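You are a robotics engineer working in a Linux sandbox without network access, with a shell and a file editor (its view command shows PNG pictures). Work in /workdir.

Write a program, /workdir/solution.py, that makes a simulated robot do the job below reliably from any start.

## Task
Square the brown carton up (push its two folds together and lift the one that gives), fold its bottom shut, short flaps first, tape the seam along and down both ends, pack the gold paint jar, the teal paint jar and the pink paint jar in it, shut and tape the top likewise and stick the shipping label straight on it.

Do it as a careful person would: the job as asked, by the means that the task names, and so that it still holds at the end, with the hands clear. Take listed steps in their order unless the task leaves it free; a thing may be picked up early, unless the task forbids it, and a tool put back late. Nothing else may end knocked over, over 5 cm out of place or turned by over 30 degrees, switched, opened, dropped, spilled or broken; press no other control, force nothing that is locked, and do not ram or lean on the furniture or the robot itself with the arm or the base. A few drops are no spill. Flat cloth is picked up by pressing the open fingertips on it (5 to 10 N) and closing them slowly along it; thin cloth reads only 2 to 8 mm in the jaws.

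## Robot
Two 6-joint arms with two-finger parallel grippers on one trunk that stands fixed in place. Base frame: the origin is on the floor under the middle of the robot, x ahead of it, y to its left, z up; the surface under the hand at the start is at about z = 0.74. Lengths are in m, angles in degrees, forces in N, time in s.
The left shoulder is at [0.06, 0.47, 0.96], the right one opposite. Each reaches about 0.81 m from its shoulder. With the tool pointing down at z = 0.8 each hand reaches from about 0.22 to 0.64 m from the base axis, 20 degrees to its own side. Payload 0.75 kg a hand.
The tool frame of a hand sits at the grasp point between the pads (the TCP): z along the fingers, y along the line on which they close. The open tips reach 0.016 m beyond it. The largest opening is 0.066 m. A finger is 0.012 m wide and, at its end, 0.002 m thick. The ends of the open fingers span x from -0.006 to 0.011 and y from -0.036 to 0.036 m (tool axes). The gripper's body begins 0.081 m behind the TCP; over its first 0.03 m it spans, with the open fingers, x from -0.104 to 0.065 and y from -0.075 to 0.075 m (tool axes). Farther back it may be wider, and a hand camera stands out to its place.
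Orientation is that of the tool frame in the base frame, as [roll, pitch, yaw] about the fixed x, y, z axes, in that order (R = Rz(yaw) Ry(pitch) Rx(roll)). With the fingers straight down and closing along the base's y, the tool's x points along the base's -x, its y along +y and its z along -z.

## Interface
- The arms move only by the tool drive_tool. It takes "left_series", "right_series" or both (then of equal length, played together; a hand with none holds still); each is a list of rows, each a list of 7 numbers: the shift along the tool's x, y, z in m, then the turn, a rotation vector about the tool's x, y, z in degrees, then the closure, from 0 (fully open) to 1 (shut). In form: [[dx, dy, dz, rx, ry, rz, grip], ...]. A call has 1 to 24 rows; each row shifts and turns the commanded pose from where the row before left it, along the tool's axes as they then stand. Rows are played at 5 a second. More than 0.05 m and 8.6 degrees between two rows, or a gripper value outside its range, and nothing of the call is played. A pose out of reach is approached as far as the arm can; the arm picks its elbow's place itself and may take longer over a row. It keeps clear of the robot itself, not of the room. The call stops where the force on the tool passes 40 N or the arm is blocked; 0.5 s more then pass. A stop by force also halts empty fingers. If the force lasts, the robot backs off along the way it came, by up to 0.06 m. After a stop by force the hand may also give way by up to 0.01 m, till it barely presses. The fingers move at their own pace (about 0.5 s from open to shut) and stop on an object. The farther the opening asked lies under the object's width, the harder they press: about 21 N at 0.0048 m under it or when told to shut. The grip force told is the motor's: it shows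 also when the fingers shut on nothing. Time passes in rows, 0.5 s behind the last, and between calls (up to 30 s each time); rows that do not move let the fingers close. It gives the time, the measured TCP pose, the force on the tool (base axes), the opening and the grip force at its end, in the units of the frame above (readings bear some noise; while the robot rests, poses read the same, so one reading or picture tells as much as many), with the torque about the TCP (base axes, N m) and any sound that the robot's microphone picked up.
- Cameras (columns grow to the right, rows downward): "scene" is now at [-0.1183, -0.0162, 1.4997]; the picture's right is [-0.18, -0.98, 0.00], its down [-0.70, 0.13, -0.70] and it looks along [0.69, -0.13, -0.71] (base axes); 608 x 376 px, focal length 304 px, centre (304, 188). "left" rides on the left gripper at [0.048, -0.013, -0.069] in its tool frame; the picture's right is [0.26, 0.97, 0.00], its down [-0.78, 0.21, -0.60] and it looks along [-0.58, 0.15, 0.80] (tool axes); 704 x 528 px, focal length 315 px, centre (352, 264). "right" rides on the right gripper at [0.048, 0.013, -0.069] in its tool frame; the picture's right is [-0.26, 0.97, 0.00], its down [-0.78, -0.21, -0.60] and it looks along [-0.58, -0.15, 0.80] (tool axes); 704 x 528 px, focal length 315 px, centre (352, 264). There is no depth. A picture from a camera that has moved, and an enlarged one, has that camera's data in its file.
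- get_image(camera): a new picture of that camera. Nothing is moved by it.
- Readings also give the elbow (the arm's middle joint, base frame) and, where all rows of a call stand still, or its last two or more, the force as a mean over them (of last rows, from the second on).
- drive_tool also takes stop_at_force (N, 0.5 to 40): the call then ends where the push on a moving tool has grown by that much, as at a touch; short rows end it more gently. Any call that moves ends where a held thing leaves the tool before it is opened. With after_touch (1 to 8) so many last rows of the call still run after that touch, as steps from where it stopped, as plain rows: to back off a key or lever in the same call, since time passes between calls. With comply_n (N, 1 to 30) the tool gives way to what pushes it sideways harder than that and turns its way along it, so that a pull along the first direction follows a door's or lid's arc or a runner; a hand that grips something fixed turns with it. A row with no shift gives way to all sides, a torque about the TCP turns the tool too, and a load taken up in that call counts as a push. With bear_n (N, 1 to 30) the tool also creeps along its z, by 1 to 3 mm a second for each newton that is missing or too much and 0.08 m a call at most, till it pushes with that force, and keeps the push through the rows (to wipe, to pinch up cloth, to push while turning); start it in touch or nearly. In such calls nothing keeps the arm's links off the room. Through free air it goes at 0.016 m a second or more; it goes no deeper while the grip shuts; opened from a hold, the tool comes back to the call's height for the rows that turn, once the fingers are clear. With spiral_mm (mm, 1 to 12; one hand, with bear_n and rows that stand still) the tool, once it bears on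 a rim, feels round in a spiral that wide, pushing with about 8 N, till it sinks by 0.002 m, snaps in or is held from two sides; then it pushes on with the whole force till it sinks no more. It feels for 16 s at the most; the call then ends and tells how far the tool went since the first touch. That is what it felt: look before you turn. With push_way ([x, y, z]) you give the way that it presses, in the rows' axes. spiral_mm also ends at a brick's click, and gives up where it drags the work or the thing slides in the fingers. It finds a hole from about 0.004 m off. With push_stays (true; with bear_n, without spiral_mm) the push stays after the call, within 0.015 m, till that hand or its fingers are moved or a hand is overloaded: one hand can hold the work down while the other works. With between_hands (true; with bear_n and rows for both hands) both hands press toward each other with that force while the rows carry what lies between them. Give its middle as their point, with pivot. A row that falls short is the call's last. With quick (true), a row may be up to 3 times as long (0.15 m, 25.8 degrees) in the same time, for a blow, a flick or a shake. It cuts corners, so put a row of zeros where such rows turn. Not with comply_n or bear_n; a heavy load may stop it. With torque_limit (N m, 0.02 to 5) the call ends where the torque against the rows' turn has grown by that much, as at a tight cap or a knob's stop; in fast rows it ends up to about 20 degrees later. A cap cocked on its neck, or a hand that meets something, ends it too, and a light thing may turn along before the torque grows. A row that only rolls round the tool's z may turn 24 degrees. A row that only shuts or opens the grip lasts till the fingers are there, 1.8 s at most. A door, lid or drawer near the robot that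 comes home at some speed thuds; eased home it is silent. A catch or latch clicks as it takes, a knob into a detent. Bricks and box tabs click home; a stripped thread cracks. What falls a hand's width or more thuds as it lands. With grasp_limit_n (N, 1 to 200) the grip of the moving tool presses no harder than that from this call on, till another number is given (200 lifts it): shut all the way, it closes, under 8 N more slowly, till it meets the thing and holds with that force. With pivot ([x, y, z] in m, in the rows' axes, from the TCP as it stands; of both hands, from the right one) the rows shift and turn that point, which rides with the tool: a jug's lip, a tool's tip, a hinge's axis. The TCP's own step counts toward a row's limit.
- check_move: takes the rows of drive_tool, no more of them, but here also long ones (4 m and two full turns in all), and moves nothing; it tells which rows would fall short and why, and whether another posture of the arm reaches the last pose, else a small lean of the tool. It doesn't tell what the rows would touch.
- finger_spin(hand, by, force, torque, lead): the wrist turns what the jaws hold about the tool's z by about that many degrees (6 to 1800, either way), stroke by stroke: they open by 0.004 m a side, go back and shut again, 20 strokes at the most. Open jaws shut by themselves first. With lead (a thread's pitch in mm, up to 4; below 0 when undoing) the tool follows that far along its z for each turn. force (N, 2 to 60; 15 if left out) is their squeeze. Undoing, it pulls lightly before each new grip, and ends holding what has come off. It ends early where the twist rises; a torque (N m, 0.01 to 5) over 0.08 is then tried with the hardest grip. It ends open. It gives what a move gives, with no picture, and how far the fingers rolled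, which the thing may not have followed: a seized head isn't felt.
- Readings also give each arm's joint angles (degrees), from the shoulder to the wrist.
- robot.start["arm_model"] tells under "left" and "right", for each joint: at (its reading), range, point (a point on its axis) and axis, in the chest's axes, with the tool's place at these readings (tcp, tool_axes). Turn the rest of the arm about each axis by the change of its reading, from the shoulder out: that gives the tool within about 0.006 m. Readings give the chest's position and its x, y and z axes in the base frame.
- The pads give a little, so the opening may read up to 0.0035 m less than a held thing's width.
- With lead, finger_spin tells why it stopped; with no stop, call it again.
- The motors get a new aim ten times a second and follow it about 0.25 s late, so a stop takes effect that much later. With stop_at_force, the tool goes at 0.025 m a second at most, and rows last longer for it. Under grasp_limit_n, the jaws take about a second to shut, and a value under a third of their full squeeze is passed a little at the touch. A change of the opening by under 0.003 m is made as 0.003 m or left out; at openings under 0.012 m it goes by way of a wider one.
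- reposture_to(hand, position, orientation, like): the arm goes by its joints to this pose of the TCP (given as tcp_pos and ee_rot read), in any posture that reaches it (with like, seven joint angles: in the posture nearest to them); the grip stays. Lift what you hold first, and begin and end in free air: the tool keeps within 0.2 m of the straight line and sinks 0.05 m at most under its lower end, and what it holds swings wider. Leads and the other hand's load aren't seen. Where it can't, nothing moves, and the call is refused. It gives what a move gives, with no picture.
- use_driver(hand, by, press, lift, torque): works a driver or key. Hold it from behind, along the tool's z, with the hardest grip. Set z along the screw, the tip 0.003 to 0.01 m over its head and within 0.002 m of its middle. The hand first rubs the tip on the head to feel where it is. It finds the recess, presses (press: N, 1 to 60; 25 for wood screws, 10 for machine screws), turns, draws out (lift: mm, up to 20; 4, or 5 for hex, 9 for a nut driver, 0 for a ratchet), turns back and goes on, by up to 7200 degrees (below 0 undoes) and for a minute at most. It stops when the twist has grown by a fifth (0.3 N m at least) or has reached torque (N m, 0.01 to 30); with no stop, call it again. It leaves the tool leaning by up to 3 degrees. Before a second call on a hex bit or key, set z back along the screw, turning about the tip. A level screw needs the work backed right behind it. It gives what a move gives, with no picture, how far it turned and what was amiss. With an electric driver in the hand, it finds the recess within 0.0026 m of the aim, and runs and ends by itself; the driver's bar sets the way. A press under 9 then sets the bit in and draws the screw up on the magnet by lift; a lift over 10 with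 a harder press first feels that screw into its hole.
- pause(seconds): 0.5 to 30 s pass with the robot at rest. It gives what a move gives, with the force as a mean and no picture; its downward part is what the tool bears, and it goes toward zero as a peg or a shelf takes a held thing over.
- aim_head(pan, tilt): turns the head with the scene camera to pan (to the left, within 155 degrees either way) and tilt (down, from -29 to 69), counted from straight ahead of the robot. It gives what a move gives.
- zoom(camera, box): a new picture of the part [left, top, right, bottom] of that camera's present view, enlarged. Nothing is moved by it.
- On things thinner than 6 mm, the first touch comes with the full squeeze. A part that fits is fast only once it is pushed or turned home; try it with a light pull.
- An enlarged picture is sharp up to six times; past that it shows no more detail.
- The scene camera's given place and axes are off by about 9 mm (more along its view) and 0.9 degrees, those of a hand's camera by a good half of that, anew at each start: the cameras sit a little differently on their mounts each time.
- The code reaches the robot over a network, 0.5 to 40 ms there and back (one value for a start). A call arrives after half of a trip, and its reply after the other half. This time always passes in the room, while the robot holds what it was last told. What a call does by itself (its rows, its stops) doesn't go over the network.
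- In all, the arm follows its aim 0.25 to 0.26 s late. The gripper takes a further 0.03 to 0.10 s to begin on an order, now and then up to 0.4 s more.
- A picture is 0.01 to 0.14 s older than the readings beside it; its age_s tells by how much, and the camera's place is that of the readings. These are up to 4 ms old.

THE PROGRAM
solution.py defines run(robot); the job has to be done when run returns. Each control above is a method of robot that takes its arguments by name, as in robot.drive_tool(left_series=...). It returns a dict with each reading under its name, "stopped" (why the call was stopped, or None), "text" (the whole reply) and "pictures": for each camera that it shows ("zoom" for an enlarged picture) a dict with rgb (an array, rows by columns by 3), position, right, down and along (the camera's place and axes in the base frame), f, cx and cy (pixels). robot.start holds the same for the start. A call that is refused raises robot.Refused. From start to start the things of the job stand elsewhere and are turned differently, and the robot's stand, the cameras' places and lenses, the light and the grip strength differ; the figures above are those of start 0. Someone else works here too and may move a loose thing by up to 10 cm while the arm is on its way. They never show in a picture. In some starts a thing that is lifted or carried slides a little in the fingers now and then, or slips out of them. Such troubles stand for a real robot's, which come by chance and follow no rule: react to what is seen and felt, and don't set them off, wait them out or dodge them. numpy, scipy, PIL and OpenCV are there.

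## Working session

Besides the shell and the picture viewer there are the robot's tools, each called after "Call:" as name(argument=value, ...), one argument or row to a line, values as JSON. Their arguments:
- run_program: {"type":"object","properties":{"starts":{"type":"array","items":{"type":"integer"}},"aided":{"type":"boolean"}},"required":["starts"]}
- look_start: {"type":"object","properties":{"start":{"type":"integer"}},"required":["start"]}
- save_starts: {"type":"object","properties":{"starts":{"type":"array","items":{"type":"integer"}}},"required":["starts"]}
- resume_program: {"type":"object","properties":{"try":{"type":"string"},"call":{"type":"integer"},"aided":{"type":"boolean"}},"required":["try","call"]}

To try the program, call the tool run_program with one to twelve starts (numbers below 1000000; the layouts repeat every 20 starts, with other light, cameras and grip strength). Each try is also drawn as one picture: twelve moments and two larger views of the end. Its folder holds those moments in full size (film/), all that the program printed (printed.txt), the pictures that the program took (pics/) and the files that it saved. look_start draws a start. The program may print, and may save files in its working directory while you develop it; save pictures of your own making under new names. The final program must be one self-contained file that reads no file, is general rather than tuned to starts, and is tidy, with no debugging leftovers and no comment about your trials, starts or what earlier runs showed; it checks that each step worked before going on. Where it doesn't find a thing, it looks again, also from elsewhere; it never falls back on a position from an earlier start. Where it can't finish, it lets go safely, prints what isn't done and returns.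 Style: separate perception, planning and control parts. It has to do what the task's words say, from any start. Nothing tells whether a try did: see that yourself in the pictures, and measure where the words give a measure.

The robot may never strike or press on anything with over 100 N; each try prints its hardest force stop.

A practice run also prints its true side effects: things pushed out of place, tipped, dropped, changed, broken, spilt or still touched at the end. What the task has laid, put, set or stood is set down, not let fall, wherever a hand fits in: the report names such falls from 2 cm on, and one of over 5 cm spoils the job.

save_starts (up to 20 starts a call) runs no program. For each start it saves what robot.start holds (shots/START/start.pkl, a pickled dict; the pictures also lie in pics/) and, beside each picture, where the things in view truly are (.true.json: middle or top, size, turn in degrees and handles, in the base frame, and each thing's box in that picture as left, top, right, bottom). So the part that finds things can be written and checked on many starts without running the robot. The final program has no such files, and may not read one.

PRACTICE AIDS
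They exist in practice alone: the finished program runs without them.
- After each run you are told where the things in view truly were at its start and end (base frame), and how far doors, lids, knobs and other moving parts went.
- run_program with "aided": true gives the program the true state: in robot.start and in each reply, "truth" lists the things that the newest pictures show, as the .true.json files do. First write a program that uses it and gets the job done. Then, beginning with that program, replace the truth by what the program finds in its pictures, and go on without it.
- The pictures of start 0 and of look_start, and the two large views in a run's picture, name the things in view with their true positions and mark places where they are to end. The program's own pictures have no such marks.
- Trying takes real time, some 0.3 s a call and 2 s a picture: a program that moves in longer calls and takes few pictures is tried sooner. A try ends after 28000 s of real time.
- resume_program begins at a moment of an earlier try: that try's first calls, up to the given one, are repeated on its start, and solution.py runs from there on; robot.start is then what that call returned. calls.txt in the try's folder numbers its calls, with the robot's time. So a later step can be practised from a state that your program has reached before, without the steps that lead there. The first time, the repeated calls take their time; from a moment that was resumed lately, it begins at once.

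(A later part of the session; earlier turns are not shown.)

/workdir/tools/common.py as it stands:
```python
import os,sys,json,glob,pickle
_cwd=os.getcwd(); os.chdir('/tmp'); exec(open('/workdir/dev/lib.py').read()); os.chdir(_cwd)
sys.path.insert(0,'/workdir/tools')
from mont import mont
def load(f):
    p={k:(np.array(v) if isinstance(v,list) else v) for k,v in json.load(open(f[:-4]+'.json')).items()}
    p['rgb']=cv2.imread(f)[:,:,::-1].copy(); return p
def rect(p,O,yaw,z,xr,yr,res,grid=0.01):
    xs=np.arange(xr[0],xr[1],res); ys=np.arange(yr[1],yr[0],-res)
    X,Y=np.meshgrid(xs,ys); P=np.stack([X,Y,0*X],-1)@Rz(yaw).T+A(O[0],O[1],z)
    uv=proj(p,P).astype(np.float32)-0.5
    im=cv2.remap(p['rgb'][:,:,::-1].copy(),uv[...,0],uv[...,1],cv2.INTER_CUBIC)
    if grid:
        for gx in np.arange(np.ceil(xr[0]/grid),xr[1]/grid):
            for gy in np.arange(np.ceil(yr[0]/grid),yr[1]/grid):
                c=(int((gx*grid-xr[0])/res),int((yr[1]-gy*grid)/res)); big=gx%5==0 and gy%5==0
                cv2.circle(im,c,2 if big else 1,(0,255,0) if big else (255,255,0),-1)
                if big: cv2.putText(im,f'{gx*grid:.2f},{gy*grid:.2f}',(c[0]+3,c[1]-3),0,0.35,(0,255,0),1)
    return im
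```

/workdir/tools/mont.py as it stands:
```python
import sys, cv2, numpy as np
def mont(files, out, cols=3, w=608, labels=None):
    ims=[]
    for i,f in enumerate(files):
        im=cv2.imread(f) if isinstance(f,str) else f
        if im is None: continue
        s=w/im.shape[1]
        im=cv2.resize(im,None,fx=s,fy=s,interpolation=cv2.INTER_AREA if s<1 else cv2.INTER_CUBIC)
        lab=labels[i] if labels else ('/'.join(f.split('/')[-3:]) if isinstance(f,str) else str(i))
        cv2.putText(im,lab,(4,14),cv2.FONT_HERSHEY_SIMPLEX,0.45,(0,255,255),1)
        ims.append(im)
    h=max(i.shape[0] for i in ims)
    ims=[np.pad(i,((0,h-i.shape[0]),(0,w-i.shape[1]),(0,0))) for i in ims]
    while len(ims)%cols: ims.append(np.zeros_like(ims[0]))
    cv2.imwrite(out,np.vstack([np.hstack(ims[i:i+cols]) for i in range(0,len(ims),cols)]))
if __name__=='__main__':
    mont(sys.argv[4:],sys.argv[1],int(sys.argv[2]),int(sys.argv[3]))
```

```bash
cd /workdir && cat src/a_geom.py src/b_control.py src/z_dev.py
```

```text
import cv2
import numpy as np
from scipy import ndimage, optimize
from scipy.spatial.transform import Rotation

# =====================================================================================================
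# Geometry
# =====================================================================================================

UP = np.array([0.0, 0.0, 1.0])


def vec(*parts):
    return np.array(parts, float)


def sin(degrees):
    return np.sin(np.radians(degrees))


def cos(degrees):
    return np.cos(np.radians(degrees))


def atan(y, x):
    return np.degrees(np.arctan2(y, x))


def norm(v):
    return float(np.linalg.norm(v))


def unit(v):
    return np.asarray(v, float) / norm(v)


def wrap(degrees, period=360):
    return (degrees + period / 2) % period - period / 2


def turn(rotation_vector):
    """Rotation matrix of a rotation vector in degrees."""
    return Rotation.from_rotvec(np.radians(rotation_vector)).as_matrix()


def turn_of(matrix):
    return np.degrees(Rotation.from_matrix(matrix).as_rotvec())


def rx(degrees):
    return turn((degrees, 0, 0))


def ry(degrees):
    return turn((0, degrees, 0))


def rz(degrees):
    return turn((0, 0, degrees))


def axes(z, y=None, x=None):
    """Axes with the given z, and with y or x as near to the given one as that allows."""
    z = unit(z)
    if y is None:
        y = np.cross(z, x)
    x = unit(np.cross(y, z))
    return np.column_stack([x, np.cross(z, x), z])


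class Pose:
    """A place and axes; also a frame in which points and other poses are given."""

    def __init__(self, p, R=np.eye(3)):
        self.p, self.R = np.array(p, float), np.array(R, float)

    def __matmul__(self, other):
        if isinstance(other, Pose):
            return Pose(self @ other.p, self.R @ other.R)
        return self.p + np.asarray(other, float) @ self.R.T

    def inverse(self):
        return Pose(-self.R.T @ self.p, self.R.T)

    def shifted(self, *shift):
        return Pose(self.p + np.ravel(shift), self.R)

    def toward(self, other, share):
        return Pose(self.p + share * (other.p - self.p), self.R @ turn(share * turn_of(self.R.T @ other.R)))

    @property
    def yaw(self):
        return atan(self.R[1, 0], self.R[0, 0])


# ----- the arms ---------------------------------------------------------------------------------------

HANDS = ("left", "right")
SIDE = {"left": 1, "right": -1}
UPPER_ARM, FOREARM, HAND, ELBOW_OFFSET = 0.3059, 0.3, 0.1997, 11.31
JOINT_RANGE = np.array([[-175, 175], [-104, 70], [2, 178], [-175, 175], [-105, 126], [-175, 175]], float)


def shoulder(hand):
    return vec(0.06, 0.47 * SIDE[hand], 0.96)


def tool_at(hand, joints):
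    """Forward kinematics."""
    swing, lift, elbow, twist, bend, roll = joints
    s = -SIDE[hand]
    forearm = rz(s * swing) @ ry(lift + elbow - 90)
    wrist = shoulder(hand) + rz(s * swing) @ ry(lift + ELBOW_OFFSET) @ UP * UPPER_ARM + forearm[:, 0] * FOREARM
    R = forearm @ rx(s * twist) @ ry(bend) @ rx(s * roll) @ ry(90)
    return Pose(wrist + R[:, 2] * HAND, R)


def joints_for(hand, pose):
    """Inverse kinematics with the elbow up; None where the pose is out of reach."""
    s = -SIDE[hand]
    wrist = pose.p - pose.R[:, 2] * HAND - shoulder(hand)
    swing, out, reach = atan(wrist[1], wrist[0]), norm(wrist[:2]), norm(wrist)
    if not 0.05 < reach < UPPER_ARM + FOREARM - 1e-4:
        return None
    inner = np.degrees(np.arccos((UPPER_ARM ** 2 + reach ** 2 - FOREARM ** 2) / (2 * UPPER_ARM * reach)))
    lean = atan(out, wrist[2]) - inner
    pitch = atan(UPPER_ARM * cos(lean) - wrist[2], out - UPPER_ARM * sin(lean))
    M = (rz(swing) @ ry(pitch)).T @ pose.R @ ry(-90)
    bend = np.degrees(np.arccos(np.clip(M[0, 0], -1, 1)))
    lift = lean - ELBOW_OFFSET
    return vec(s * swing, lift, pitch + 90 - lift, s * atan(M[1, 0], -M[2, 0]), bend, s * atan(M[0, 1], M[0, 2]))


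def within_reach(hand, pose):
    """The pose itself, or the nearest one with the same axes that the arm reaches."""
    wrist = pose @ (0, 0, -HAND) - shoulder(hand)
    return pose.shifted(-unit(wrist) * max(0.0, norm(wrist) - (UPPER_ARM + FOREARM - 0.006)))


def flip_wrist(joints):
    """The other posture of the wrist for the same pose."""
    return wrap(joints * vec(1, 1, 1, 1, -1, 1) + vec(0, 0, 0, 180, 0, 180))


def between(poses, step=0.02, swing=5.0):
    """The poses with more of them in between."""
    path = [poses[0]]
    for first, second in zip(poses, poses[1:]):
        way = first.inverse() @ second
        count = int(np.ceil(max(norm(way.p) / step, norm(turn_of(way.R)) / swing, 1e-9)))
        path += [first.toward(second, (k + 1) / count) for k in range(count)]
    return path


def wrist_travel(hand, first, second):
    """Degrees that the forearm would twist between two poses at its fastest pace; it whirls near a straight wrist."""
    twists = [joints_for(hand, within_reach(hand, first.toward(second, k / 4)))[3] for k in range(5)]
    return 4 * np.abs(wrap(np.diff(twists), 180)).max()


def joint_room(hand, *poses, flipped=False):
    """Degrees to the nearest joint limit along the poses, played one after another; negative where the arm can't.

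    The wrist has two postures for each pose, and keeps the one that it begins in.
    """
    room, last = 180.0, None
    for pose in between(poses):
        joints = joints_for(hand, pose)
        if joints is None:
            return -99.0
        joints = flip_wrist(joints) if flipped else joints
        last = joints if last is None else last + wrap(joints - last)
        room = min(room, np.minimum(last - JOINT_RANGE[:, 0], JOINT_RANGE[:, 1] - last).min())
    return float(room)


def posture_for(hand, pose, *path):
    """Joints for the pose from which the path can be played, with the forearm twisted little if that will do."""
    poses = [within_reach(hand, each) for each in (pose, *path)]
    joints = joints_for(hand, poses[0])
    options = [(min(joint_room(hand, *poses, flipped=flipped), 20) - abs(option[3]) / 30, option)
               for flipped, option in ((False, joints), (True, flip_wrist(joints)))]
    return max(options, key=lambda scored: scored[0])[1]
# =====================================================================================================
# Control
# =====================================================================================================

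OPEN, SHUT = 0.0, 1.0
FULL_OPENING = 0.066
FINGERTIP = vec(0.002, 0, 0.016)
EASING = (0.015, 0.006, 0.002)


class Trouble(Exception):
    """A step did not work."""


def closure(opening):
    return 1 - opening / FULL_OPENING


def tip_at(point, R):
    """The tool's pose that puts the middle of the fingertips at the point."""
    return Pose(np.asarray(point) - R @ FINGERTIP, R)


class Arm:
    """Turns wanted poses into rows. Each joint is led by its friction and its sag, so that it gets there."""

    def __init__(self, name, pose, grip):
        self.name, self.grip, self.trim = name, grip, np.zeros(6)
        self.restart(pose)

    def restart(self, pose):
        self.want = self.sent = pose
        self.joints, self.way = joints_for(self.name, within_reach(self.name, pose)), np.zeros(6)

    def led(self, pose):
        """What to ask for so that the tool comes to rest at the pose."""
        joints = joints_for(self.name, within_reach(self.name, pose))
        out = norm((pose @ (0, 0, -0.1) - shoulder(self.name))[:2])
        friction = vec(0.14, 0.12 + 2.1 * out, 0.46, 0.18, 0.25, 0.2)
        sag = vec(0, 3.35 * out - 0.27, 0.42, 0, 0, 0)
        return tool_at(self.name, joints + self.way * friction - sag - self.trim)

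    def row_to(self, pose, grip):
        joints = joints_for(self.name, within_reach(self.name, pose))
        self.way = np.clip(self.way + wrap(joints - self.joints) / 0.15, -1, 1)
        step = self.sent.inverse() @ self.led(pose)
        shift, rotation = step.p, turn_of(step.R)
        share = min(1, 0.049 / max(norm(shift), 1e-9), 8.5 / max(norm(rotation), 1e-9))
        self.sent = self.sent @ Pose(share * shift, turn(share * rotation))
        self.want, self.joints, self.grip = pose, joints, grip
        return [float(x) for x in (*(share * shift), *(share * rotation), grip)]

    def learn_trim(self, measured):
        joints = joints_for(self.name, within_reach(self.name, measured))
        self.trim = np.clip(self.trim + 0.8 * wrap(joints - self.joints), -2.5, 2.5)
        self.joints = joints


class Control:
    """Moves the hands through poses in the base frame."""

    def __init__(self, robot):
        self.robot, self.reading, self.sounds = robot, robot.start, []
        self.arms = {hand: Arm(hand, self.pose(hand), OPEN) for hand in HANDS}

    def call(self, name, **arguments):
        reply = getattr(self.robot, name)(**arguments)
        if "left_tcp_pos" in reply:
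            self.reading = reply
        for line in reply["text"].splitlines():
            if line.startswith("heard:"):
                self.sounds += line[6:].replace(",", " ").split()
        return reply

    def pose(self, hand):
        R = Rotation.from_euler("xyz", self.reading[hand + "_ee_rot"], degrees=True).as_matrix()
        return Pose(self.reading[hand + "_tcp_pos"], R)

    def want(self, hand):
        return self.arms[hand].want

    def opening(self, hand):
        return self.reading[hand + "_width"]

    def move(self, step=0.03, swing=6.0, ease=True, **arguments):
        """left, right: a pose, a closure or a list of these; both lists are played together, entry by entry.

        Other arguments go to drive_tool. Tells whether the move ran to its end.
        """
        paths = {hand: arguments.pop(hand) for hand in HANDS if hand in arguments}
        paths = {hand: path if isinstance(path, list) else [path] for hand, path in paths.items()}
        now = {hand: (self.want(hand), self.arms[hand].grip) for hand in paths}
        rows, last = [], max(map(len, paths.values())) - 1
        for index in range(last + 1):
            goal, count, size = {}, 1, 0
            for hand, path in paths.items():
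                entry, (pose, grip) = path[min(index, len(path) - 1)], now[hand]
                goal[hand] = (entry, grip) if isinstance(entry, Pose) else (pose, entry)
                way = pose.inverse() @ goal[hand][0]
                count = max(count, int(np.ceil(max(norm(way.p) / step, norm(turn_of(way.R)) / swing) - 1e-6)))
                size = max(size, norm(way.p) + 0.003 * norm(turn_of(way.R)))
                count = max(count, int(np.ceil(wrist_travel(hand, pose, goal[hand][0]) / 9)))
            shares = [(k + 1) / count for k in range(count)]
            if index == last and ease:
                shares[-1:] = [1 - left / size for left in EASING if left < 0.7 * size / count] + [1]
            rows += [{hand: (now[hand][0].toward(pose, share), grip) for hand, (pose, grip) in goal.items()}
                     for share in shares]
            now = goal
        for first in range(0, len(rows), 24):
            series = {hand + "_series": [self.arms[hand].row_to(*row[hand]) for row in rows[first:first + 24]]
                      for hand in paths}
            reply = self.call("drive_tool", **series, **arguments)
            for hand in paths:
                arm = self.arms[hand]
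                if reply["stopped"]:
                    arm.restart(self.pose(hand))
                elif f"{hand} hand out of reach" in reply["text"]:
                    arm.want, arm.sent = self.pose(hand), arm.led(self.pose(hand))
            if reply["stopped"]:
                return False
        return True

    def settle(self, *hands, tolerance=0.003, rounds=2):
        """In free air: takes out what is left between the wanted and the read pose."""
        for _ in range(rounds):
            off = [hand for hand in hands if norm(self.pose(hand).p - self.want(hand).p) > tolerance]
            if not off:
                return
            for hand in off:
                self.arms[hand].learn_trim(self.pose(hand))
            self.move(**{hand: self.want(hand) for hand in off})

    def reposture(self, hand, pose, *path):
        """Goes by the joints to the pose, in a posture from which the path can be played."""
        like = np.insert(posture_for(hand, pose, *path), 2, 0)
        pose = within_reach(hand, pose)
        orientation = Rotation.from_matrix(pose.R).as_euler("xyz", degrees=True)
        self.call("reposture_to", hand=hand, position=pose.p.tolist(), orientation=orientation.tolist(),
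                  like=like.tolist())
        self.arms[hand].restart(pose)

    def joints(self, hand):
        """The joints of the wanted pose, in the posture that the arm is in."""
        read = np.delete(self.reading[hand + "_joint angles"], 2)
        joints = joints_for(hand, within_reach(hand, self.want(hand)))
        return min((joints, flip_wrist(joints)), key=lambda option: norm(wrap(option - read)))

    def glide(self, hand, pose, *path, **arguments):
        """Goes to the pose with the joints turning evenly, into a posture from which the path can be played."""
        first, last = self.joints(hand), posture_for(hand, pose, *path)
        count = int(np.ceil(np.abs(last - first).max() / 5 + 1e-9))
        way = [tool_at(hand, first + (last - first) * (k + 1) / count) for k in range(count - 1)]
        return self.move(**{hand: way + [pose]}, **arguments)

# ---------------- development harness (not part of the final program) ----------------
import pickle, os, json, time, traceback
np.set_printoptions(precision=4, suppress=True, linewidth=200)
_LOG = open('log.txt', 'w')
def log(*a): print(*a, file=_LOG, flush=True)
class Spy:
    """wraps robot: counts calls, keeps truth, logs"""
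    def __init__(s, robot):
        s._r = robot; s.start = robot.start; s.Refused = robot.Refused; s.n = 0; s.T = {}; s.fresh = {}; s.c = None; s.upd(robot.start); s.tag = ''
    def upd(s, r):
        if r.get('truth'):
            s.fresh = {t['name']: t for t in r['truth']}; s.T.update(s.fresh)
    def __getattr__(s, name):
        def f(**kw):
            r = getattr(s._r, name)(**kw); s.n += 1; s.upd(r)
            if name in ('drive_tool', 'reposture_to') and s.c is not None:
                for h in HANDS:
                    if h + '_series' in kw:
                        p = np.array(r[h + '_tcp_pos']); w = s.c.want(h); R = Rotation.from_euler('xyz', r[h + '_ee_rot'], degrees=True).as_matrix()
                        log(f"#{s.n} t={r['time_s']} {h[0]} p={np.round(p,3)} e={np.round((p-w.p)*1000).astype(int)} r={np.round(turn_of(R@w.R.T)).astype(int)} F={np.round(r[h+'_ft_force']).astype(int)} w={r[h+'_width']} g={r[h+'_gripper_force']:.0f} room={joint_room(h,w):.0f}")
                extra = [l for l in r['text'].split('\n') if 'joints allow' not in l and 'stops so far' not in l and 'mean force' not in l and l.split(':')[0].replace('left_','').replace('right_','') not in ('stopped','time_s','tcp_pos','ee_rot','ft_force','ft_torque','width','gripper_force','joint angles','elbow','chest position','chest axes','head pan, tilt')]
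                if r['stopped'] or any(extra): log('   !!', r['stopped'], extra)
            elif 'heard' in r.get('text',''): log(f'   !! ({name} #{s.n})',[l for l in r['text'].split('\n') if 'heard' in l])
            return r
        return f
    def carton(s, tag=''):
        o = []; fl = []
        for n, t in s.fresh.items():
            if n == 'brown carton': o.insert(0, f"C{t['centre']} yaw{t['yaw']} tilt{t['tilt']}")
            elif n.startswith('brown carton') and 'now' in t:
                k = ''.join(w[0] for w in n.split()[2:])
                if abs(t['now']) > .7: fl.append(k + f"={t['now']:.0f}")
            elif n != 'brown carton inside' and n.startswith('brown carton') or 'tape' in n and 'gun' not in n: o.append(str(t))
        log('   TRUTH', tag, ' '.join(o + sorted(fl)))
def project(p, X):
    d = np.asarray(X, float) - p['position']; z = d @ p['along']
    return np.stack([p['cx'] + p['f'] * (d @ p['right']) / z, p['cy'] + p['f'] * (d @ p['down']) / z], -1)
class Dev:
    def __init__(s, robot, state=None):
        s.spy = Spy(robot); s.c = Control(s.spy); s.spy.c = s.c; s.view = robot.start['pictures'].get('scene'); s.v = {}
        if state:
            d = pickle.load(open(state, 'rb')); s.spy.n = d['n']; s.view = d['view']; s.v = d['v']; s.spy.T = {**d['T'], **s.spy.T}
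            for h in HANDS:
                a = s.c.arms[h]
                for k, v in d['arms'][h].items(): setattr(a, k, Pose(*v) if k in ('want', 'sent') else v)
    def save(s, name):
        arms = {h: {k: ((v.p, v.R) if isinstance(v, Pose) else v) for k, v in vars(a).items()} for h, a in s.c.arms.items()}
        view = {k: v for k, v in s.view.items() if k != 'rgb'}
        pickle.dump(dict(j={h: np.delete(s.c.reading[h + '_joint angles'], 2) for h in HANDS}, n=s.spy.n, view=view, v=s.v, arms=arms, T=s.spy.T), open(f'st_{name}.pkl', 'wb')); log(f'=== saved {name} at call {s.spy.n}')
    def aim(s, pan, tilt):
        s.c.call('aim_head', pan=pan, tilt=tilt); s.view = s.pic('scene')
    def pic(s, cam): return s.c.call('get_image', camera=cam)['pictures'][cam]
    def zoom(s, X, half):
        p = s.view; u, v = project(p, X); w = half * p['f'] / ((np.asarray(X) - p['position']) @ p['along']); H, W = 376, 608; hh = w * H / W
        u = np.clip(u, w, W - w); v = np.clip(v, hh, H - hh)
        return s.c.call('zoom', camera='scene', box=[int(u - w), int(v - hh), int(u + w), int(v + hh)])['pictures']['zoom']
```

```bash
cd /workdir && cat dev/common.py
```

```text
TABLE=0.74
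DOWN=axes((0,0,-1),y=(0,1,0))
def flat_frame(d):
    t=d.spy.T['brown carton']; return Pose((*t['centre'][:2],TABLE),rz(t['yaw']+90))
def lean(side,tilt): return axes((0,-side*sin(tilt),-cos(tilt)),x=(-1,0,0))
def feel_table(c,poses):
    z={}
    for dz in (.004,0,-.004,-.008,-.012,-.016,-.02):
        W={h:P.shifted(0,0,dz) for h,P in poses.items() if h not in z}
        if not W: break
        c.move(**W,step=.005)
        for h in W:
            if c.pose(h).p[2]-c.want(h).p[2]>.0032: z[h]=c.pose(h).p[2]-poses[h].p[2]
    return z
def aimed(azimuth,tilt): return rz(azimuth)@ry(-tilt)@DOWN
def move_jar(d,name,xy,hand='left',az=None,tilt=0):
    c=d.c; p=np.array(d.spy.T[name+' paint jar']['centre']); p[2]=.785; q=vec(*xy,.786)
    a=lambda p:atan(*(p-shoulder(hand))[1::-1]) if az is None else az
    P,Q=Pose(p,aimed(a(p),tilt)),Pose(q,aimed(a(q),tilt))
    c.move(**{hand:[OPEN,P.shifted(0,0,.09),P,SHUT,P.shifted(0,0,.09),Q.shifted(0,0,.09),Q,OPEN,Q.shifted(0,0,.1)]})
    log('jar',name,d.spy.T[name+' paint jar'])
def truth_carton(d,fresh=True):
    """carton frame K (u to the left wall, v front->back, w bottom->top), fold angle"""
    T={n[13:]:t for n,t in (d.spy.fresh if fresh else d.spy.T).items() if n.startswith('brown carton') and 'inside' not in n}
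    th=[t['now'] if n!='back wall' else 180-t['now'] for n,t in T.items() if n.endswith('wall')]; th=th[0] if th else d.v.get('theta',90)
    s=.15*vec(-cos(th),sin(th),0); n=vec(sin(th),cos(th),0); h=.00175
    mid={'front':-s/2-(0,h,0),'back':s/2+(0,h,0),'left':vec(.11,0,0)+h*n,'right':vec(-.11,0,0)-h*n}; a=[]; b=[]
    for name,t in T.items():
        w=name.split()
        if not w: a.append(mid['front']); b.append(t['centre'])
        elif w[-1]=='wall': a.append(mid[w[0]]); b.append(t['centre'])
        elif w[-1]=='flap': a.append(mid[w[0]]+vec(0,0,(.048 if w[0] in('front','back') else .044)*(1 if w[1]=='top' else -1))); b.append(t['pivot'])
    a,b=np.array(a),np.array(b); R=Rotation.align_vectors(b-b.mean(0),a-a.mean(0))[0].as_matrix(); K=Pose(b.mean(0)-R@a.mean(0),R)
    d.v['theta']=th
    return K,th,np.abs(K@a-b).max()
def show(d,tag=''):
    K,th,res=truth_carton(d); d.spy.carton(f'{tag} K={K.p} u={np.round(K.R[:,0],2)} w={np.round(K.R[:,2],2)} res={res:.4f} |'); return K
def fresh_dev(robot,shut=HANDS,aim=(-5,50)):
    d=Dev(robot)
    for h in shut: d.c.arms[h].grip=SHUT
    d.aim(*aim); return d
def go(c,hand,pose,path=()):
    log('rooms',hand,[round(joint_room(hand,pose,*path,flipped=f)) for f in (False,True)],np.round(posture_for(hand,pose,*path))); c.reposture(hand,pose,*path)
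def hug(d,K,K2,half,squeeze=.008,beta=42,top=.16,centre=(0,0,0),axis=0,tag='hug'):
    """carry the carton from K to K2 between the open fingertips"""
    c=d.c; a=np.eye(3)[axis]*np.sign(K.R[1,axis]); dirn=unit(-K.R[2]-K2.R[2]); dirn=unit(dirn-a*(a@dirn))
    def hand(h,C,gap,up=0):
        s=SIDE[h]; R=axes(-s*a*cos(beta)+dirn*sin(beta),x=dirn+s*a)
        return (C@Pose(vec(*centre)+s*a*(half+gap)-R@(-.006,0,.016),R)).shifted(0,0,up)
    mid=[K.toward(K2,t) for t in np.linspace(0,1,7)]
    path=[K.shifted(0,0,.02)]+[Pose((*P.p[:2],TABLE+.02+np.abs(P.R[2])@(.1135,.0785,.123)),P.R) for P in mid[1:-1]]+[K2.shifted(0,0,.02),K2]
    for h in HANDS: go(c,h,hand(h,K,.04,.1),[hand(h,C,0) for C in path])
    show(d,'above'); c.move(**{h:[OPEN,hand(h,K,.04)] for h in HANDS}); show(d,'gap 40'); c.move(**{h:hand(h,K,.015) for h in HANDS}); c.settle(*HANDS); show(d,'gap 15'); d.zoom(K.p,.25)
    for g in (0,-squeeze/2,-squeeze):
        c.move(**{h:hand(h,K,g) for h in HANDS},step=.005); show(d,f'{tag} gap {g}')
    d.zoom(K.p,.25)
    for i,C in enumerate(path):
        c.move(**{h:hand(h,C,-squeeze) for h in HANDS},step=.012,swing=5); K_=show(d,f'{tag} {i}'); log('      off',np.round((K_.p-C.p)*1000),np.round(turn_of(K_.R@C.R.T)))
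        if norm(turn_of(K_.R@C.R.T))>25: d.zoom(K.p,.25); raise Trouble('lost')
    c.move(**{h:[hand(h,K2,0),hand(h,K2,.04)] for h in HANDS},step=.008); show(d,f'RES {tag} released')
    c.move(**{h:hand(h,K2,.05,.12) for h in HANDS})
def flap_grip(h,C,back=0,out=0,phi=42,end=-1,deep=.018):
    """pinch on the short flap at the carton's end (-1 bottom), coming from the side that is up while it lies"""
    sg=np.sign(C.R[1,0]); side=sg*SIDE[h]; z=vec(0,-sin(phi),-end*cos(phi))
    return C@Pose((side*.1117,0,end*.044),turn((0,end*side*out,0)))@Pose(vec(0,0,end*(.075-deep))-back*z,axes(z,y=(sg,0,0)))
def park(c,h):
    p=c.want(h)
    c.move(**{h:Pose((*p.p[:2],max(p.p[2],1.02)),p.R)}); c.reposture(h,Pose((.33,SIDE[h]*.3,1.05),DOWN))
def tumble_pinch(d,K,K2,out=25):
    c=d.c
    mid=[K.toward(K2,t) for t in np.linspace(0,1,7)]
    path=[Pose((*P.p[:2],TABLE+.024+np.abs(P.R[2])@(.1135,.0785,.123)),P.R) for P in mid[1:]]+[K2.shifted(0,0,.008)]
    for h in HANDS: go(c,h,flap_grip(h,K,.08,8),[flap_grip(h,C,0,out) for C in [K]+path])
    c.move(**{h:[OPEN,flap_grip(h,K,.04,8)] for h in HANDS}); c.settle(*HANDS)
    c.move(**{h:flap_grip(h,K,0,8) for h in HANDS},step=.01); show(d,'in')
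    c.move(**{h:[closure(.02),flap_grip(h,K,0,out)] for h in HANDS},step=.006); show(d,'splayed')
    c.move(left=SHUT,right=SHUT); show(d,'shut')
    for i,C in enumerate(path):
        c.move(**{h:flap_grip(h,C,0,out) for h in HANDS},step=.012,swing=5); K_=show(d,f'tumble {i}'); log('      off',np.round((K_.p-C.p)*1000),np.round(turn_of(K_.R@C.R.T)))
        if norm(turn_of(K_.R@C.R.T))>25: d.zoom(K.p,.25); raise Trouble('lost')
    d.zoom(K2.p,.25)
    c.move(left=OPEN,right=OPEN); show(d,'RES open')
    c.move(**{h:[flap_grip(h,K2,0,10),flap_grip(h,K2,.06,10)] for h in HANDS},step=.015)
def rim_frame(K,end=-1,near=0):
    """origin: middle of the rim, x along the seam (the way nearest to the azimuth given), z up"""
    x=K.R[:,0]*np.sign(K.R[:,0]@rz(near)[:,0]); return Pose(K@(0,0,end*.048),axes(end*K.R[:,2],x=x))
def long_grip(h,U,out=0,back=0,along=0,phi=0,deep=.02,shear=0,tilt=None):
    s=SIDE[h]; z=vec(sin(phi),0,-cos(phi)); tilt=out if tilt is None else tilt
    edge=Pose((along+s*.075*sin(shear),s*(.075*cos(shear)+.0017),0),rx(-s*out))@Pose((0,0,.075),rx(-s*(tilt-out)))
    return U@edge@Pose(vec(0,0,-deep)-back*z,axes(z,y=(0,1,0)))
def take_long(d,h,U,out,tilt,path=(),**k):
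    c=d.c; G=lambda o,back=0:long_grip(h,U,o,back,tilt=tilt,**k)
    go(c,h,G(out,.065),path); c.move(**{h:[OPEN,G(out,.045)]}); c.settle(h); c.move(**{h:[G(out),SHUT]},step=.01); show(d,f'{h} pinched w={c.opening(h)}')
def shear_of(d,U):
    K,th,_=truth_carton(d); return (th-90)*np.sign(K.R[:,0]@U.R[:,0])*np.sign(K.R[:,1]@U.R[:,1])
def short_tip(U,e,a,r,y=.025,tilt=15,h='right',up=0):
    s=SIDE[h]; R=axes((.33,-s*sin(tilt),-cos(tilt)),y=(0,1,0)); t=.0035+.006*abs(cos(min(a,90)))
    return U@tip_at((e*(.11-r*sin(a)+t*cos(a)),-s*y,-.004+r*cos(a)+t*sin(a)+up),R)
def end_frame(V,e,shear=0):
    """frame on the hinge of a short flap: y outward, z up; V: rim frame whose y is normal to the short walls"""
    return V@Pose((e*.11*sin(shear),e*(.11*cos(shear)+.0017),-.004),np.eye(3) if e>0 else rz(180))
def wall_frame(d,end=-1):
    K,th,_=truth_carton(d); n=K.R@vec(sin(th),cos(th),0); n*=np.sign(n[1]); u=K.R[:,0]*np.sign(K.R[:,0]@n)
    V=Pose(K@(0,0,end*.048),axes(UP,y=n)); return V,atan(u@V.R[:,0],u@V.R[:,1])
def edge_grip(E,e,out=0,back=0,tilt=None,deep=.02):
    tilt=out if tilt is None else tilt
    return E@Pose((0,0,0),rx(-out))@Pose((0,0,.075),rx(out-tilt))@Pose((0,0,back-deep),axes(-UP,y=(0,e,0)))
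def push_tip(E,e,a,r,tilt=25,up=0):
    R=axes((0,-sin(tilt),-cos(tilt)),x=(0,-1,0)); t=.0035+.006*cos(min(a,90))
    return E@Pose(vec(0,-.0017-r*sin(a)+t*cos(a),r*cos(a)+t*sin(a)+up)-R@(0,0,.016),R)
def side_frame(U,s): return U@Pose((0,s*.0767,0),np.eye(3) if s>0 else rz(180))
def crimp_pose(E,e,y,z,tilt=12,v=.018):
    """E: hinge frame (y outward); the D405 side (+x of the rim frame) is raised"""
    R=axes((e*sin(tilt),0,-cos(tilt)),y=(0,e,0)); return E@tip_at((e*v,y,z),R)
def hold_pose(U,u,z,tilt=35,v=0):
    return tip_at(U@(u,v,z),aimed(U.yaw-35,tilt))
GRIP_IN_GUN=Pose((-.2015,.0315,-.008),axes((sin(30),0,-cos(30)),y=(0,1,0)))
def gun_frame(d):
    g=d.spy.T['red tape gun']; return Pose(g['centre'],rz(g['yaw']))@Pose((.1415,-.0505,0))
G0=np.column_stack([(0,0,-1),(1,0,0),(0,-1,0)])
def gun_at(U,u,z,lean,v=0): return U@Pose((u,v,z),ry(-lean)@G0)@GRIP_IN_GUN
def show_gun(d,U):
    g=d.spy.fresh.get('red tape gun'); log('      gun',g and {k:v for k,v in g.items() if k not in('name','box')})
def eased(h,P,limit=.585):
    tip=P@FINGERTIP; axis=unit(np.cross(-P.R[:,2],shoulder(h)-tip))
    for t in range(0,50):
        Q=tip_at(tip,turn(t*axis)@P.R)
        if norm(Q@(0,0,-HAND)-shoulder(h))<limit: break
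    return Q

def gun_hover(P): return Pose(P.p+(0,0,.06),P.R@ry(-7)) if (P.R@ry(-7))[2,2]>P.R[2,2] else Pose(P.p+(0,0,.06),P.R@ry(7))
def take_gun(d):
    c=d.c; d.aim(-55,50); P=gun_frame(d)@GRIP_IN_GUN; d.v['P']=(P.p,P.R); H=gun_hover(P)
    go(c,'right',P.shifted(0,0,.22)); c.move(right=OPEN); go(c,'right',H,[P]); c.move(right=H.toward(P,.15)); c.settle('right'); c.move(right=[P,SHUT,SHUT],step=.015)
    c.move(right=H.shifted(0,0,.02),step=.02); show_gun(d,None); c.glide('right',P.shifted(0,0,.25)); show_gun(d,None); log(c.reading['right_joint angles'])
def gun_tell(d,tag):
    show(d,tag); g=d.spy.fresh.get('red tape gun'); log('   >>',[t for n,t in d.spy.fresh.items() if 'tape' in n and 'gun' not in n], g and [g[k] for k in('centre','yaw','tilt','handles')])
PITCH=35
GRIP_IN_GUN=Pose((-.197,.0315,-.006),axes((sin(PITCH),0,-cos(PITCH)),y=(0,-1,0)))
def gun_plan(G):
    p=G@GRIP_IN_GUN.p; az=atan(*(p-shoulder('right'))[1::-1]); yaw=max(G.yaw,az+16)
    def at(a,dyaw=0,up=0):
        R=rz(yaw+dyaw)@ry(a); foot=R@(vec(.012,.0315,-.029)-GRIP_IN_GUN.p)
        return Pose((*p[:2],TABLE-foot[2]+up),R@GRIP_IN_GUN.R)
    down=[at(0,up=.065),at(0)]
    rise=[at(a,a*.5,-.002) for a in (10,20,30,40,50,58)]
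    return down,rise,[at(58,29,.1)]+[at(58,t,.16) for t in (60,90,120,150)]
def take_gun(d):
    c=d.c; d.aim(-55,50); G=gun_frame(d); d.v['G']=(G.p,G.R); down,rise,spin=gun_plan(G)
    go(c,'right',Pose(down[0].p+(0,0,.16),aimed(0,10))); c.move(right=OPEN); c.glide('right',down[0].shifted(0,0,.04),*down,*rise); log('   >>',c.reading['right_joint angles'])
    c.move(right=down[0].toward(down[1],.15)); c.settle('right'); c.move(right=[down[1],SHUT,SHUT],step=.015); gun_tell(d,'gripped'); d.zoom(G.p-(.12,0,0),.2)
    c.move(right=rise[:3],step=.015); gun_tell(d,'30'); c.move(right=rise[3:],step=.015); gun_tell(d,'58'); d.zoom(G.p-(.12,0,-.05),.2)
    c.move(right=spin,step=.025,swing=7); gun_tell(d,'spun')
def gun_tell(d,tag):
    g=d.spy.fresh.get('red tape gun')
    if not g: return log('   >>',tag,'no gun')
    Gm=d.c.pose('right')@GRIP_IN_GUN.inverse(); I=Gm.inverse(); a,b=I@g['centre'],I@g['handles'][0]; e=a-b
    log('   >>',tag,'gun in hand: handle off',np.round((b-(-.2345,.0335,0))*1000),'pitch',round(atan(-e[2],e[0]),1),'pry',round(atan(e[1],e[0])-10.4,1))

def true_grip(d):
    g=d.spy.fresh['red tape gun']; Gm=d.c.pose('right')@GRIP_IN_GUN.inverse(); I=Gm.inverse(); a,b=I@g['centre'],I@g['handles'][0]; e=a-b
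    R=ry(atan(-e[2],e[0]))@rz(atan(e[1],norm(e[::2]))-10); return Pose((a+b)/2-R@(-.188,.042,0),R).inverse()@GRIP_IN_GUN
def gun_at(U,u,z,lean,v=0,grip=GRIP_IN_GUN,yaw=0): return U@Pose((u,v,z),rz(yaw)@ry(-lean)@G0)@grip
def roller_true(d,U):
    if 'red tape gun' not in d.spy.fresh: return
    G=U.inverse()@d.c.pose('right')@true_grip(d).inverse(); n=G.R[:,0]; return f"roller {np.round(G.p*1000)} lean {atan(n[0],-n[2]):.0f} side {atan(n[1],norm(n[::2])):.0f}"
def grip_at(p,x=-.197,z=-.006): return Pose((x,.0315,z),axes((sin(p),0,-cos(p)),y=(0,-1,0)))
GRIP_IN_GUN=grip_at(61)
def gun_plan(G):
    g=grip_at(35); p=G@g.p; az=atan(*(p-shoulder('right'))[1::-1]); yaw=max(G.yaw,az+16)
    def at(a,dyaw=0,up=0,tool=None):
        R=rz(yaw+dyaw)@ry(a); foot=R@(vec(.012,.0315,-.029)-g.p)
        return Pose((*p[:2],TABLE-foot[2]+up),rz(yaw+dyaw)@ry(a-26 if tool is None else tool)@g.R)
    return [at(0,up=.065,tool=0),at(0,tool=0)],[at(a,a*.5,tool=0) for a in (10,20,30,34)],[at(50,35,.05),at(65,70,.1),at(65,100,.14),at(65,130,.14)]
def take_gun(d):
    c=d.c; d.aim(-55,50); G=gun_frame(d); d.v['G']=(G.p,G.R); down,rise,spin=gun_plan(G); d.aim(-25,50)
    go(c,'right',Pose(down[0].p+(0,0,.16),aimed(0,10))); c.move(right=OPEN); c.glide('right',down[0].shifted(0,0,.04),*down,*rise)
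    c.move(right=down[0].toward(down[1],.15)); c.settle('right'); c.move(right=[down[1],SHUT,SHUT],step=.015); c.move(right=[SHUT,SHUT],grasp_limit_n=9); gun_tell(d,'gripped')
    c.move(right=rise[:2],step=.015); gun_tell(d,'20'); c.move(right=rise[2:],step=.015); gun_tell(d,'34'); d.zoom(G.p-(.12,0,-.07),.2)
    c.move(right=[SHUT,SHUT],grasp_limit_n=200); c.move(right=spin,step=.025,swing=7); gun_tell(d,'spun')
def fold_longs(d,U,u0=-.045):
    c=d.c; RL=aimed(U.yaw-12,32)
    def L(a,r=.052,up=0):
        t=.0035+.002*cos(min(a,90))+(.075-r)*.4*max(0,cos(min(a*1.6,90)))
        return tip_at(side_frame(U@Pose((u0,0,0)),1)@(0,-.0017-r*sin(a)+t*cos(a),r*cos(a)+t*sin(a)+up),RL)
    def T(a,r=.045,tilt=45,u=u0+.016,**k): return flap_tip(side_frame(U@Pose((u,0,0)),-1),a,r,tilt=tilt,**k)
    go(c,'left',L(-30,.07,up=.03),[L(90)]); go(c,'right',T(-30,.07,up=.03),[T(90)])
    c.move(left=[SHUT,L(-22,.055)],right=[SHUT,T(-25,.055)]); c.settle(*HANDS)
    lead=lambda P,a:P.shifted(U.R@vec(0,-.008*cos(a),-.005*sin(a)))
    for As in ((0,15,30,45,60),(75,90)):
        c.move(left=[lead(L(a),a) for a in As],right=[T(a) for a in As],step=.006); show(d,f'flap {As}')
    c.move(left=L(90,up=-.008),right=T(90,up=-.012),step=.006); show(d,'pressed')
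    H=lambda v,z,u=u0:tip_at(U@(u,v,z),RL)
    c.move(left=[closure(.02),H(.018,-.004),closure(.04),H(.008,-.004),closure(.05),H(0,-.004)],step=.006); show(d,'left over seam')
    c.move(left=Pose((*c.pose('left').p[:2],H(0,-.013).p[2]),RL),step=.006); d.zoom(U.p,.22)
    c.move(right=[T(90,up=.01),T(30,.07,up=.03),T(0,.1,up=.06)]); return show(d,'RES left holds')

def flap_tip(E,a,r,tilt=45,up=0):
    """closed fingers, closing axis upright, behind the flap"""
    R=axes((0,-sin(tilt),-cos(tilt)),x=(1,0,0)); t=.0035+.002*cos(min(a,90))
    return E@tip_at(vec(0,-.0017-r*sin(a)+t*cos(a),r*cos(a)+t*sin(a)+up),R)
def gun_plan(G,x0=-.22,p1=72):
    g=grip_at(35,x0); p=G@g.p; az=atan(*(p-shoulder('right'))[1::-1]); yaw=max(G.yaw,az+16)
    def at(a,dyaw=0,up=0):
        R=rz(yaw+dyaw)@ry(a); foot=R@(vec(.012,.0315,-.029)-g.p)
        return Pose((*p[:2],TABLE-foot[2]+up),rz(yaw+dyaw)@ry(max(0,a-(p1-35)))@g.R)
    return [at(0,up=.065),at(0)],[at(a,a*.5) for a in (10,20,30,p1-35)],[at(50,25,-.004),at(58,29,-.004)],[at(65,45,.05),at(70,70,.08),at(70,100,.1),at(70,130,.1)]
def take_gun(d,x0=-.22,p1=72):
    c=d.c; d.aim(-55,50); G=gun_frame(d); d.v['G']=(G.p,G.R); down,rise,stand,spin=gun_plan(G,x0,p1); d.aim(-30,50)
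    go(c,'right',Pose(down[0].p+(0,0,.16),aimed(0,10))); c.move(right=OPEN); c.glide('right',down[0].shifted(0,0,.04),*down,*rise,*stand)
    c.move(right=down[0].toward(down[1],.15)); c.settle('right'); c.move(right=[down[1],SHUT,SHUT],step=.015); c.move(right=[SHUT,SHUT],grasp_limit_n=9); gun_tell(d,'gripped')
    c.move(right=rise[:2],step=.015); gun_tell(d,'20'); c.move(right=rise[2:],step=.015); gun_tell(d,'pivoted'); d.zoom(G.p-(.12,0,-.07),.2)
    c.move(right=[SHUT,SHUT],grasp_limit_n=200); c.move(right=stand,step=.015); gun_tell(d,'stands'); c.move(right=spin,step=.025,swing=7); gun_tell(d,'spun')
GRIP_IN_GUN=grip_at(49)
def fold_longs(d,U,u0=-.045):
    c=d.c; RL=eased('left',tip_at(U@(u0,0,-.013),aimed(U.yaw-22,30)),.575).R
    def L(a,r=.052,up=0):
        t=.0035+.002*cos(min(a,90))+(.075-r)*.4*max(0,cos(min(a*1.6,90)))
        return tip_at(side_frame(U@Pose((u0,0,0)),1)@(0,-.0017-r*sin(a)+t*cos(a),r*cos(a)+t*sin(a)+up),RL)
    def T(a,r=.045,tilt=45,u=u0+.016,**k): return flap_tip(side_frame(U@Pose((u,0,0)),-1),a,r,tilt=tilt,**k)
    go(c,'left',L(-30,.07,up=.03),[L(90)]); go(c,'right',T(-30,.07,up=.03),[T(90)])
    c.move(left=[SHUT,L(-22,.055)],right=[SHUT,T(-25,.055)]); c.settle(*HANDS)
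    lead=lambda P,a:P.shifted(U.R@vec(0,-.008*cos(a),-.005*sin(a)))
    for As in ((0,15,30,45,60),(75,90)):
        c.move(left=[lead(L(a),a) for a in As],right=[T(a) for a in As],step=.006); show(d,f'flap {As}')
    c.move(left=L(90,up=-.008),right=T(90,up=-.012),step=.006); show(d,'pressed')
    H=lambda v,z,u=u0:tip_at(U@(u,v,z),RL)
    c.move(left=[closure(.02),H(.018,-.004),closure(.04),H(.008,-.004),closure(.05),H(0,-.004)],step=.006); show(d,'left over seam')
    c.move(left=Pose((*c.pose('left').p[:2],H(0,-.013).p[2]),RL),step=.006); d.zoom(U.p,.22)
    c.move(right=[T(90,up=.01),T(30,.07,up=.03),T(0,.1,up=.06)]); return show(d,'RES left holds')
def gun_plan(G):
    g=grip_at(35); p=G@g.p; az=atan(*(p-shoulder('right'))[1::-1]); yaw=max(G.yaw,az+16)
    def at(a,dyaw=0,up=0,tool=None):
        R=rz(yaw+dyaw)@ry(a); foot=R@(vec(.012,.0315,-.029)-g.p)
        return Pose((*p[:2],TABLE-foot[2]+up),rz(yaw+dyaw)@ry(a-26 if tool is None else tool)@g.R)
    return [at(0,up=.065,tool=0),at(0,tool=0)],[at(a,a*.5,tool=0) for a in (10,20,30,34)],[at(50,35,.05),at(65,70,.1),at(65,100,.14),at(65,130,.14)]
def gun_back(d):
    c=d.c; G=Pose(*d.v['G']); down,rise,spin=gun_plan(G); way=spin[::-1]+[rise[-1],down[1].shifted(0,0,.07)]
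    c.glide('right',way[0],*way[1:],down[1]); c.move(right=way[1:],step=.025,swing=7); d.aim(-55,50); gun_tell(d,'over place')
    c.move(right=down[1].shifted(0,0,.002),step=.008); d.zoom(G.p-(.12,0,0),.2); log('   >>',d.spy.fresh.get('red tape gun')); c.move(right=[OPEN,down[0],down[0].shifted(0,0,.1)],step=.015); log('   >>',d.spy.fresh.get('red tape gun'),G@(-.1415,.0505,0),G.yaw)
def hug_pose(h,C,a,dirn,half,gap,beta=42,centre=(0,0,0)):
    s=SIDE[h]; R=axes(-s*a*cos(beta)+dirn*sin(beta),x=-(dirn+s*a)*HUGX)
    return C@Pose(vec(*centre)+s*a*(half+gap)-R@(.011 if HUGX>0 else -.006,0,.016),R)
HUGX=-1
def hug(d,K,K2,squeeze=.008,beta=42,centre=(0,0,0),tag='hug',opening=.066,dirn=None):
    c=d.c; a=vec(1,0,0)*np.sign(K.R[1,0]); dirn=unit(-K.R[2]-K2.R[2]) if dirn is None else dirn; dirn=unit(dirn-a*(a@dirn))
    hand=lambda h,C,gap,up=0:hug_pose(h,C,a,dirn,.1135,gap,beta,centre).shifted(0,0,up)
    corners=np.array([(0,v,w) for v in(-.08,.08) for w in(-.052,.123)])
    on=lambda P,up:Pose((*P.p[:2],TABLE+up-(corners@P.R[2]).min()),P.R)
    path=[on(K.toward(K2,t),.022) for t in np.linspace(0,1,7)]+[on(K2,.006)]
    for h in HANDS: go(c,h,hand(h,K,.04,.08),[hand(h,C,0) for C in path])
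    c.move(**{h:[closure(opening),hand(h,K,.04),hand(h,K,.018)] for h in HANDS}); c.settle(*HANDS); show(d,'gap 18')
    for g in (0,-squeeze):
        c.move(**{h:hand(h,K,g) for h in HANDS},step=.005); show(d,f'{tag} gap {g}')
    d.zoom(K.p,.25)
    for i,C in enumerate(path):
        c.move(**{h:hand(h,C,-squeeze) for h in HANDS},step=.012,swing=5)
        if not c.reading['text']: continue
        K_=show(d,f'{tag} {i}'); log('   >>   off',np.round((K_.p-C.p)*1000),np.round(turn_of(K_.R@C.R.T)))
        if norm(turn_of(K_.R@C.R.T))>25: d.zoom(K.p,.25); raise Trouble('lost')
    d.zoom(K.p,.25); c.move(**{h:[hand(h,C,0),hand(h,C,.04)] for h in HANDS},step=.008); show(d,f'RES {tag} released')
    c.move(**{h:hand(h,C,.05,.1) for h in HANDS}); return on(K2,0)
def jar_axes(U,sign,tilt): return U.R@axes((0,sign*sin(tilt),-cos(tilt)),x=(0,-sign,0))
def pack(d,name,sign,tilt,spots,az=0):
    c=d.c; K=show(d,name); U=rim_frame(K,end=1,near=-90); R=jar_axes(U,sign,tilt); p=np.array(d.spy.T[name+' paint jar']['centre']); p[2]=.801
    P=Pose(p,rz(az)@R); at=lambda uv,z:Pose((*(U@(*uv,0))[:2],z),R)
    go(c,'left',P.shifted(0,0,.12),[P,P.shifted(0,0,.2),at(spots[0],1.0),at(spots[-1],.81)]); c.move(left=[OPEN,P.shifted(0,0,.04)]); c.settle('left'); c.move(left=[P,SHUT,SHUT],step=.015); log('   >> width',c.opening('left'))
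    c.move(left=[P.shifted(0,0,.2),at(spots[0],1.0)]); c.settle('left'); d.pic('left')
    def tell(tag):
        j=d.spy.fresh.get(name+' paint jar'); log('   >>',tag,j and (np.round((U.inverse()@j['centre'])*1000),j['centre'][2],j['tilt']))
    tell('over'); c.move(left=at(spots[0],.84),step=.02); tell('in'); c.move(left=[at(s,.815) for s in spots],step=.006); tell('there'); show(d); d.zoom(U.p,.2)
    c.move(left=at(spots[-1],.803),step=.004); tell('down'); c.move(left=[closure(.058),at(spots[-1],.84),at(spots[0],.86),at(spots[0],.96)],step=.015); tell('released')
def v_frame(U): return U@Pose((0,0,0),rz(90))
def carry(d,U,U2,lift=.004):
    c=d.c; G=lambda h,U,out,back=0,tilt=None:edge_grip(end_frame(v_frame(U),SIDE[h]),SIDE[h],out,back,tilt)
    way=[U.toward(U2,t) for t in np.linspace(0,1,5)]
    for h in HANDS: go(c,h,G(h,U,2,.06,10),[G(h,W,10) for W in way])
    c.move(**{h:[OPEN,G(h,U,2,.045,10)] for h in HANDS}); c.settle(*HANDS); c.move(**{h:[G(h,U,2,0,10),SHUT] for h in HANDS},step=.01); show(d,'pinched')
    c.move(**{h:[G(h,W.shifted(0,0,lift),8) for W in way]+[G(h,U2,4)] for h in HANDS},step=.012,swing=4); show(d,'carried')
    c.move(**{h:[OPEN,G(h,U2,4,.06,12)] for h in HANDS},step=.012); return show(d,'RES released')
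def shorts(d,U):
    c=d.c; V=v_frame(U); T=lambda h,a,r=.052,**k:push_tip(end_frame(V,SIDE[h]),SIDE[h],a,r,**k)
    for h in HANDS: go(c,h,T(h,-30,.07,up=.04),[T(h,95)])
    c.move(**{h:[closure(.05),T(h,-25,.06)] for h in HANDS}); c.settle(*HANDS)
    c.move(**{h:[T(h,a) for a in (-5,15,30,45,60,75,90,97)] for h in HANDS},step=.008); show(d,'pushed')
    c.move(**{h:[T(h,a) for a in (80,60,40)]+[T(h,20,.06,up=.05)] for h in HANDS},step=.012); show(d,'RES back')
    C=lambda h,y,z:crimp_pose(end_frame(V,SIDE[h]),SIDE[h],y,z)
    for h in HANDS: go(c,h,C(h,-.014,.075),[C(h,0,-.025)])
    c.move(**{h:[OPEN,C(h,-.014,.055)] for h in HANDS}); c.settle(*HANDS)
    c.move(**{h:C(h,-.016,-.025) for h in HANDS},step=.008); show(d,'down'); d.zoom(V.p,.22)
    c.move(**{h:[closure(.04),C(h,-.008,-.025),closure(.025),C(h,-.004,-.025),SHUT] for h in HANDS},step=.008); show(d,f'shut {c.opening("left")} {c.opening("right")}')
    c.move(**{h:[closure(.03),C(h,-.01,-.025),OPEN,C(h,-.016,-.025),C(h,-.016,.02),C(h,-.016,.09)] for h in HANDS},step=.008); K=show(d,'RES up'); d.zoom(V.p,.22); return K
def jars_tell(d,U):
    for n in ('pink','teal','gold'): j=d.spy.T[n+' paint jar']; log('   >>',n,np.round((U.inverse()@j['centre'])*1000),j['tilt'])
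def crimp_pose(E,e,y,z,tilt=12,v=.018):
    return E@tip_at((-v,y,z),axes((-sin(tilt),0,-cos(tilt)),x=(1,0,0)))
def flap_tip(E,a,r,tilt=45,up=0):
    """closed fingers, closing axis upright, behind the flap"""
    R=rz(28)@axes((0,-sin(tilt-4),-cos(tilt-4)),x=(1,0,0)); t=.0035+.004*cos(min(a,90))
    return E@tip_at(vec(0,-.0017-r*sin(a)+t*cos(a),r*cos(a)+t*sin(a)+up),R)
def take_gun(d):
    c=d.c; d.aim(-55,50); G=gun_frame(d); d.v.setdefault('G',(G.p,G.R)); down,rise,spin=gun_plan(G); d.aim(-25,50)
    go(c,'right',Pose(down[0].p+(0,0,.16),aimed(0,10))); c.move(right=OPEN); c.glide('right',down[0].shifted(0,0,.04),*down,*rise)
    c.move(right=down[0].toward(down[1],.15)); c.settle('right'); c.move(right=[down[1],SHUT,SHUT],step=.015)
    c.move(right=rise,step=.015); gun_tell(d,'34'); c.move(right=spin,step=.025,swing=7); gun_tell(d,'spun')
def tape(d,U):
    c=d.c; real=c.reading['text']; g=grip_at(49)
    def tell(n,tag): log('   >>',tag,roller_true(d,U),c.opening('right'),c.sounds[n:]); return len(c.sounds)-n
    def to(*pts,step=.005,z=None,**k):
        n=len(c.sounds); c.move(right=[gun_at(U,*p,grip=g) for p in pts],step=step,swing=3,**k)
        if z is not None: d.zoom(U@(z,0,.0),.14)
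        return tell(n,np.round(pts[-1],3))
    c.glide('right',gun_at(U,.17,.03,-10,grip=g),gun_at(U,.15,-.02,-30,grip=g)); d.aim(-15,45); c.settle('right')
    if real: g=true_grip(d); log('   >> grip',np.round(g.p,4),np.round(turn_of(grip_at(49).R.T@g.R)))
    to((.15,-.025,-25),step=.02)
    for u in (.125,.116,.110,.104,.098,.092,.086):
        if to((u,-.025,-25)): break
    d.pic('left'); to((u,-.01,-25),(.125,0,-25),(.125,.035,-20),(.11,.035,-5),(.105,.035,8),step=.01)
    if real: g=true_grip(d); log('   >> grip',np.round(g.p,4),np.round(turn_of(grip_at(49).R.T@g.R)))
    to((.1,.025,8),(.1,-.004,8)); to((.045,-.004,8))
    RS=U.R@rx(-45)@aimed(0,10); S=lambda z,u=.0,v=.05:tip_at(U@(u,v,z),RS)
    L=c.want('left'); c.move(left=[L.shifted(0,0,.03),SHUT,S(.04,-.04,.08),S(.025,0,.08)],step=.015); show(d,'left up')
    to((-.03,-.004,8)); c.move(left=[S(.02),S(-.010)],step=.006); show(d,'left down')
    to((-.095,-.004,8),z=-.04); show(d)
    to((-.1,.025,8),(-.12,.028,25),(-.138,.025,50),(-.135,.015,68),(-.125,-.004,68),step=.008)
    for u,z,l in ((-.105,.0,70),(-.095,.006,72),(-.085,.012,74),(-.075,.018,76),(-.068,.022,77)):
        if to((u,z,l,(l-70)*.002)): break
    to((u,z-.02,l,(l-70)*.002),z=-.2)
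    to((-.13,.0,68),(-.15,.04,40),(-.16,.06,15),step=.01); show(d); to((-.1,.1,0),(.06,.12,-10),step=.02,z=-.0)
    L=c.want('left'); c.move(left=[L.shifted(0,0,.03),L.shifted(0,.15,.1)])
def label_frame(d):
    t=d.spy.T['shipping label']; return Pose(t['centre'],rz(t['yaw']+90))
def label_grip(L,az=0,tilt=15,x=-.043,y=0,flip=1,back=0,up=0):
    R=rz(az)@ry(tilt)@axes((1,0,0),y=(0,0,flip)); return L@Pose(vec(x,y,up)-R@(.002,0,.016+back),R)
def label_tell(d,tag): t=d.spy.fresh.get('shipping label'); log('   >>',tag,t and [t[k] for k in('centre','yaw','tilt','foot_top_z')],d.c.opening('left'))
```

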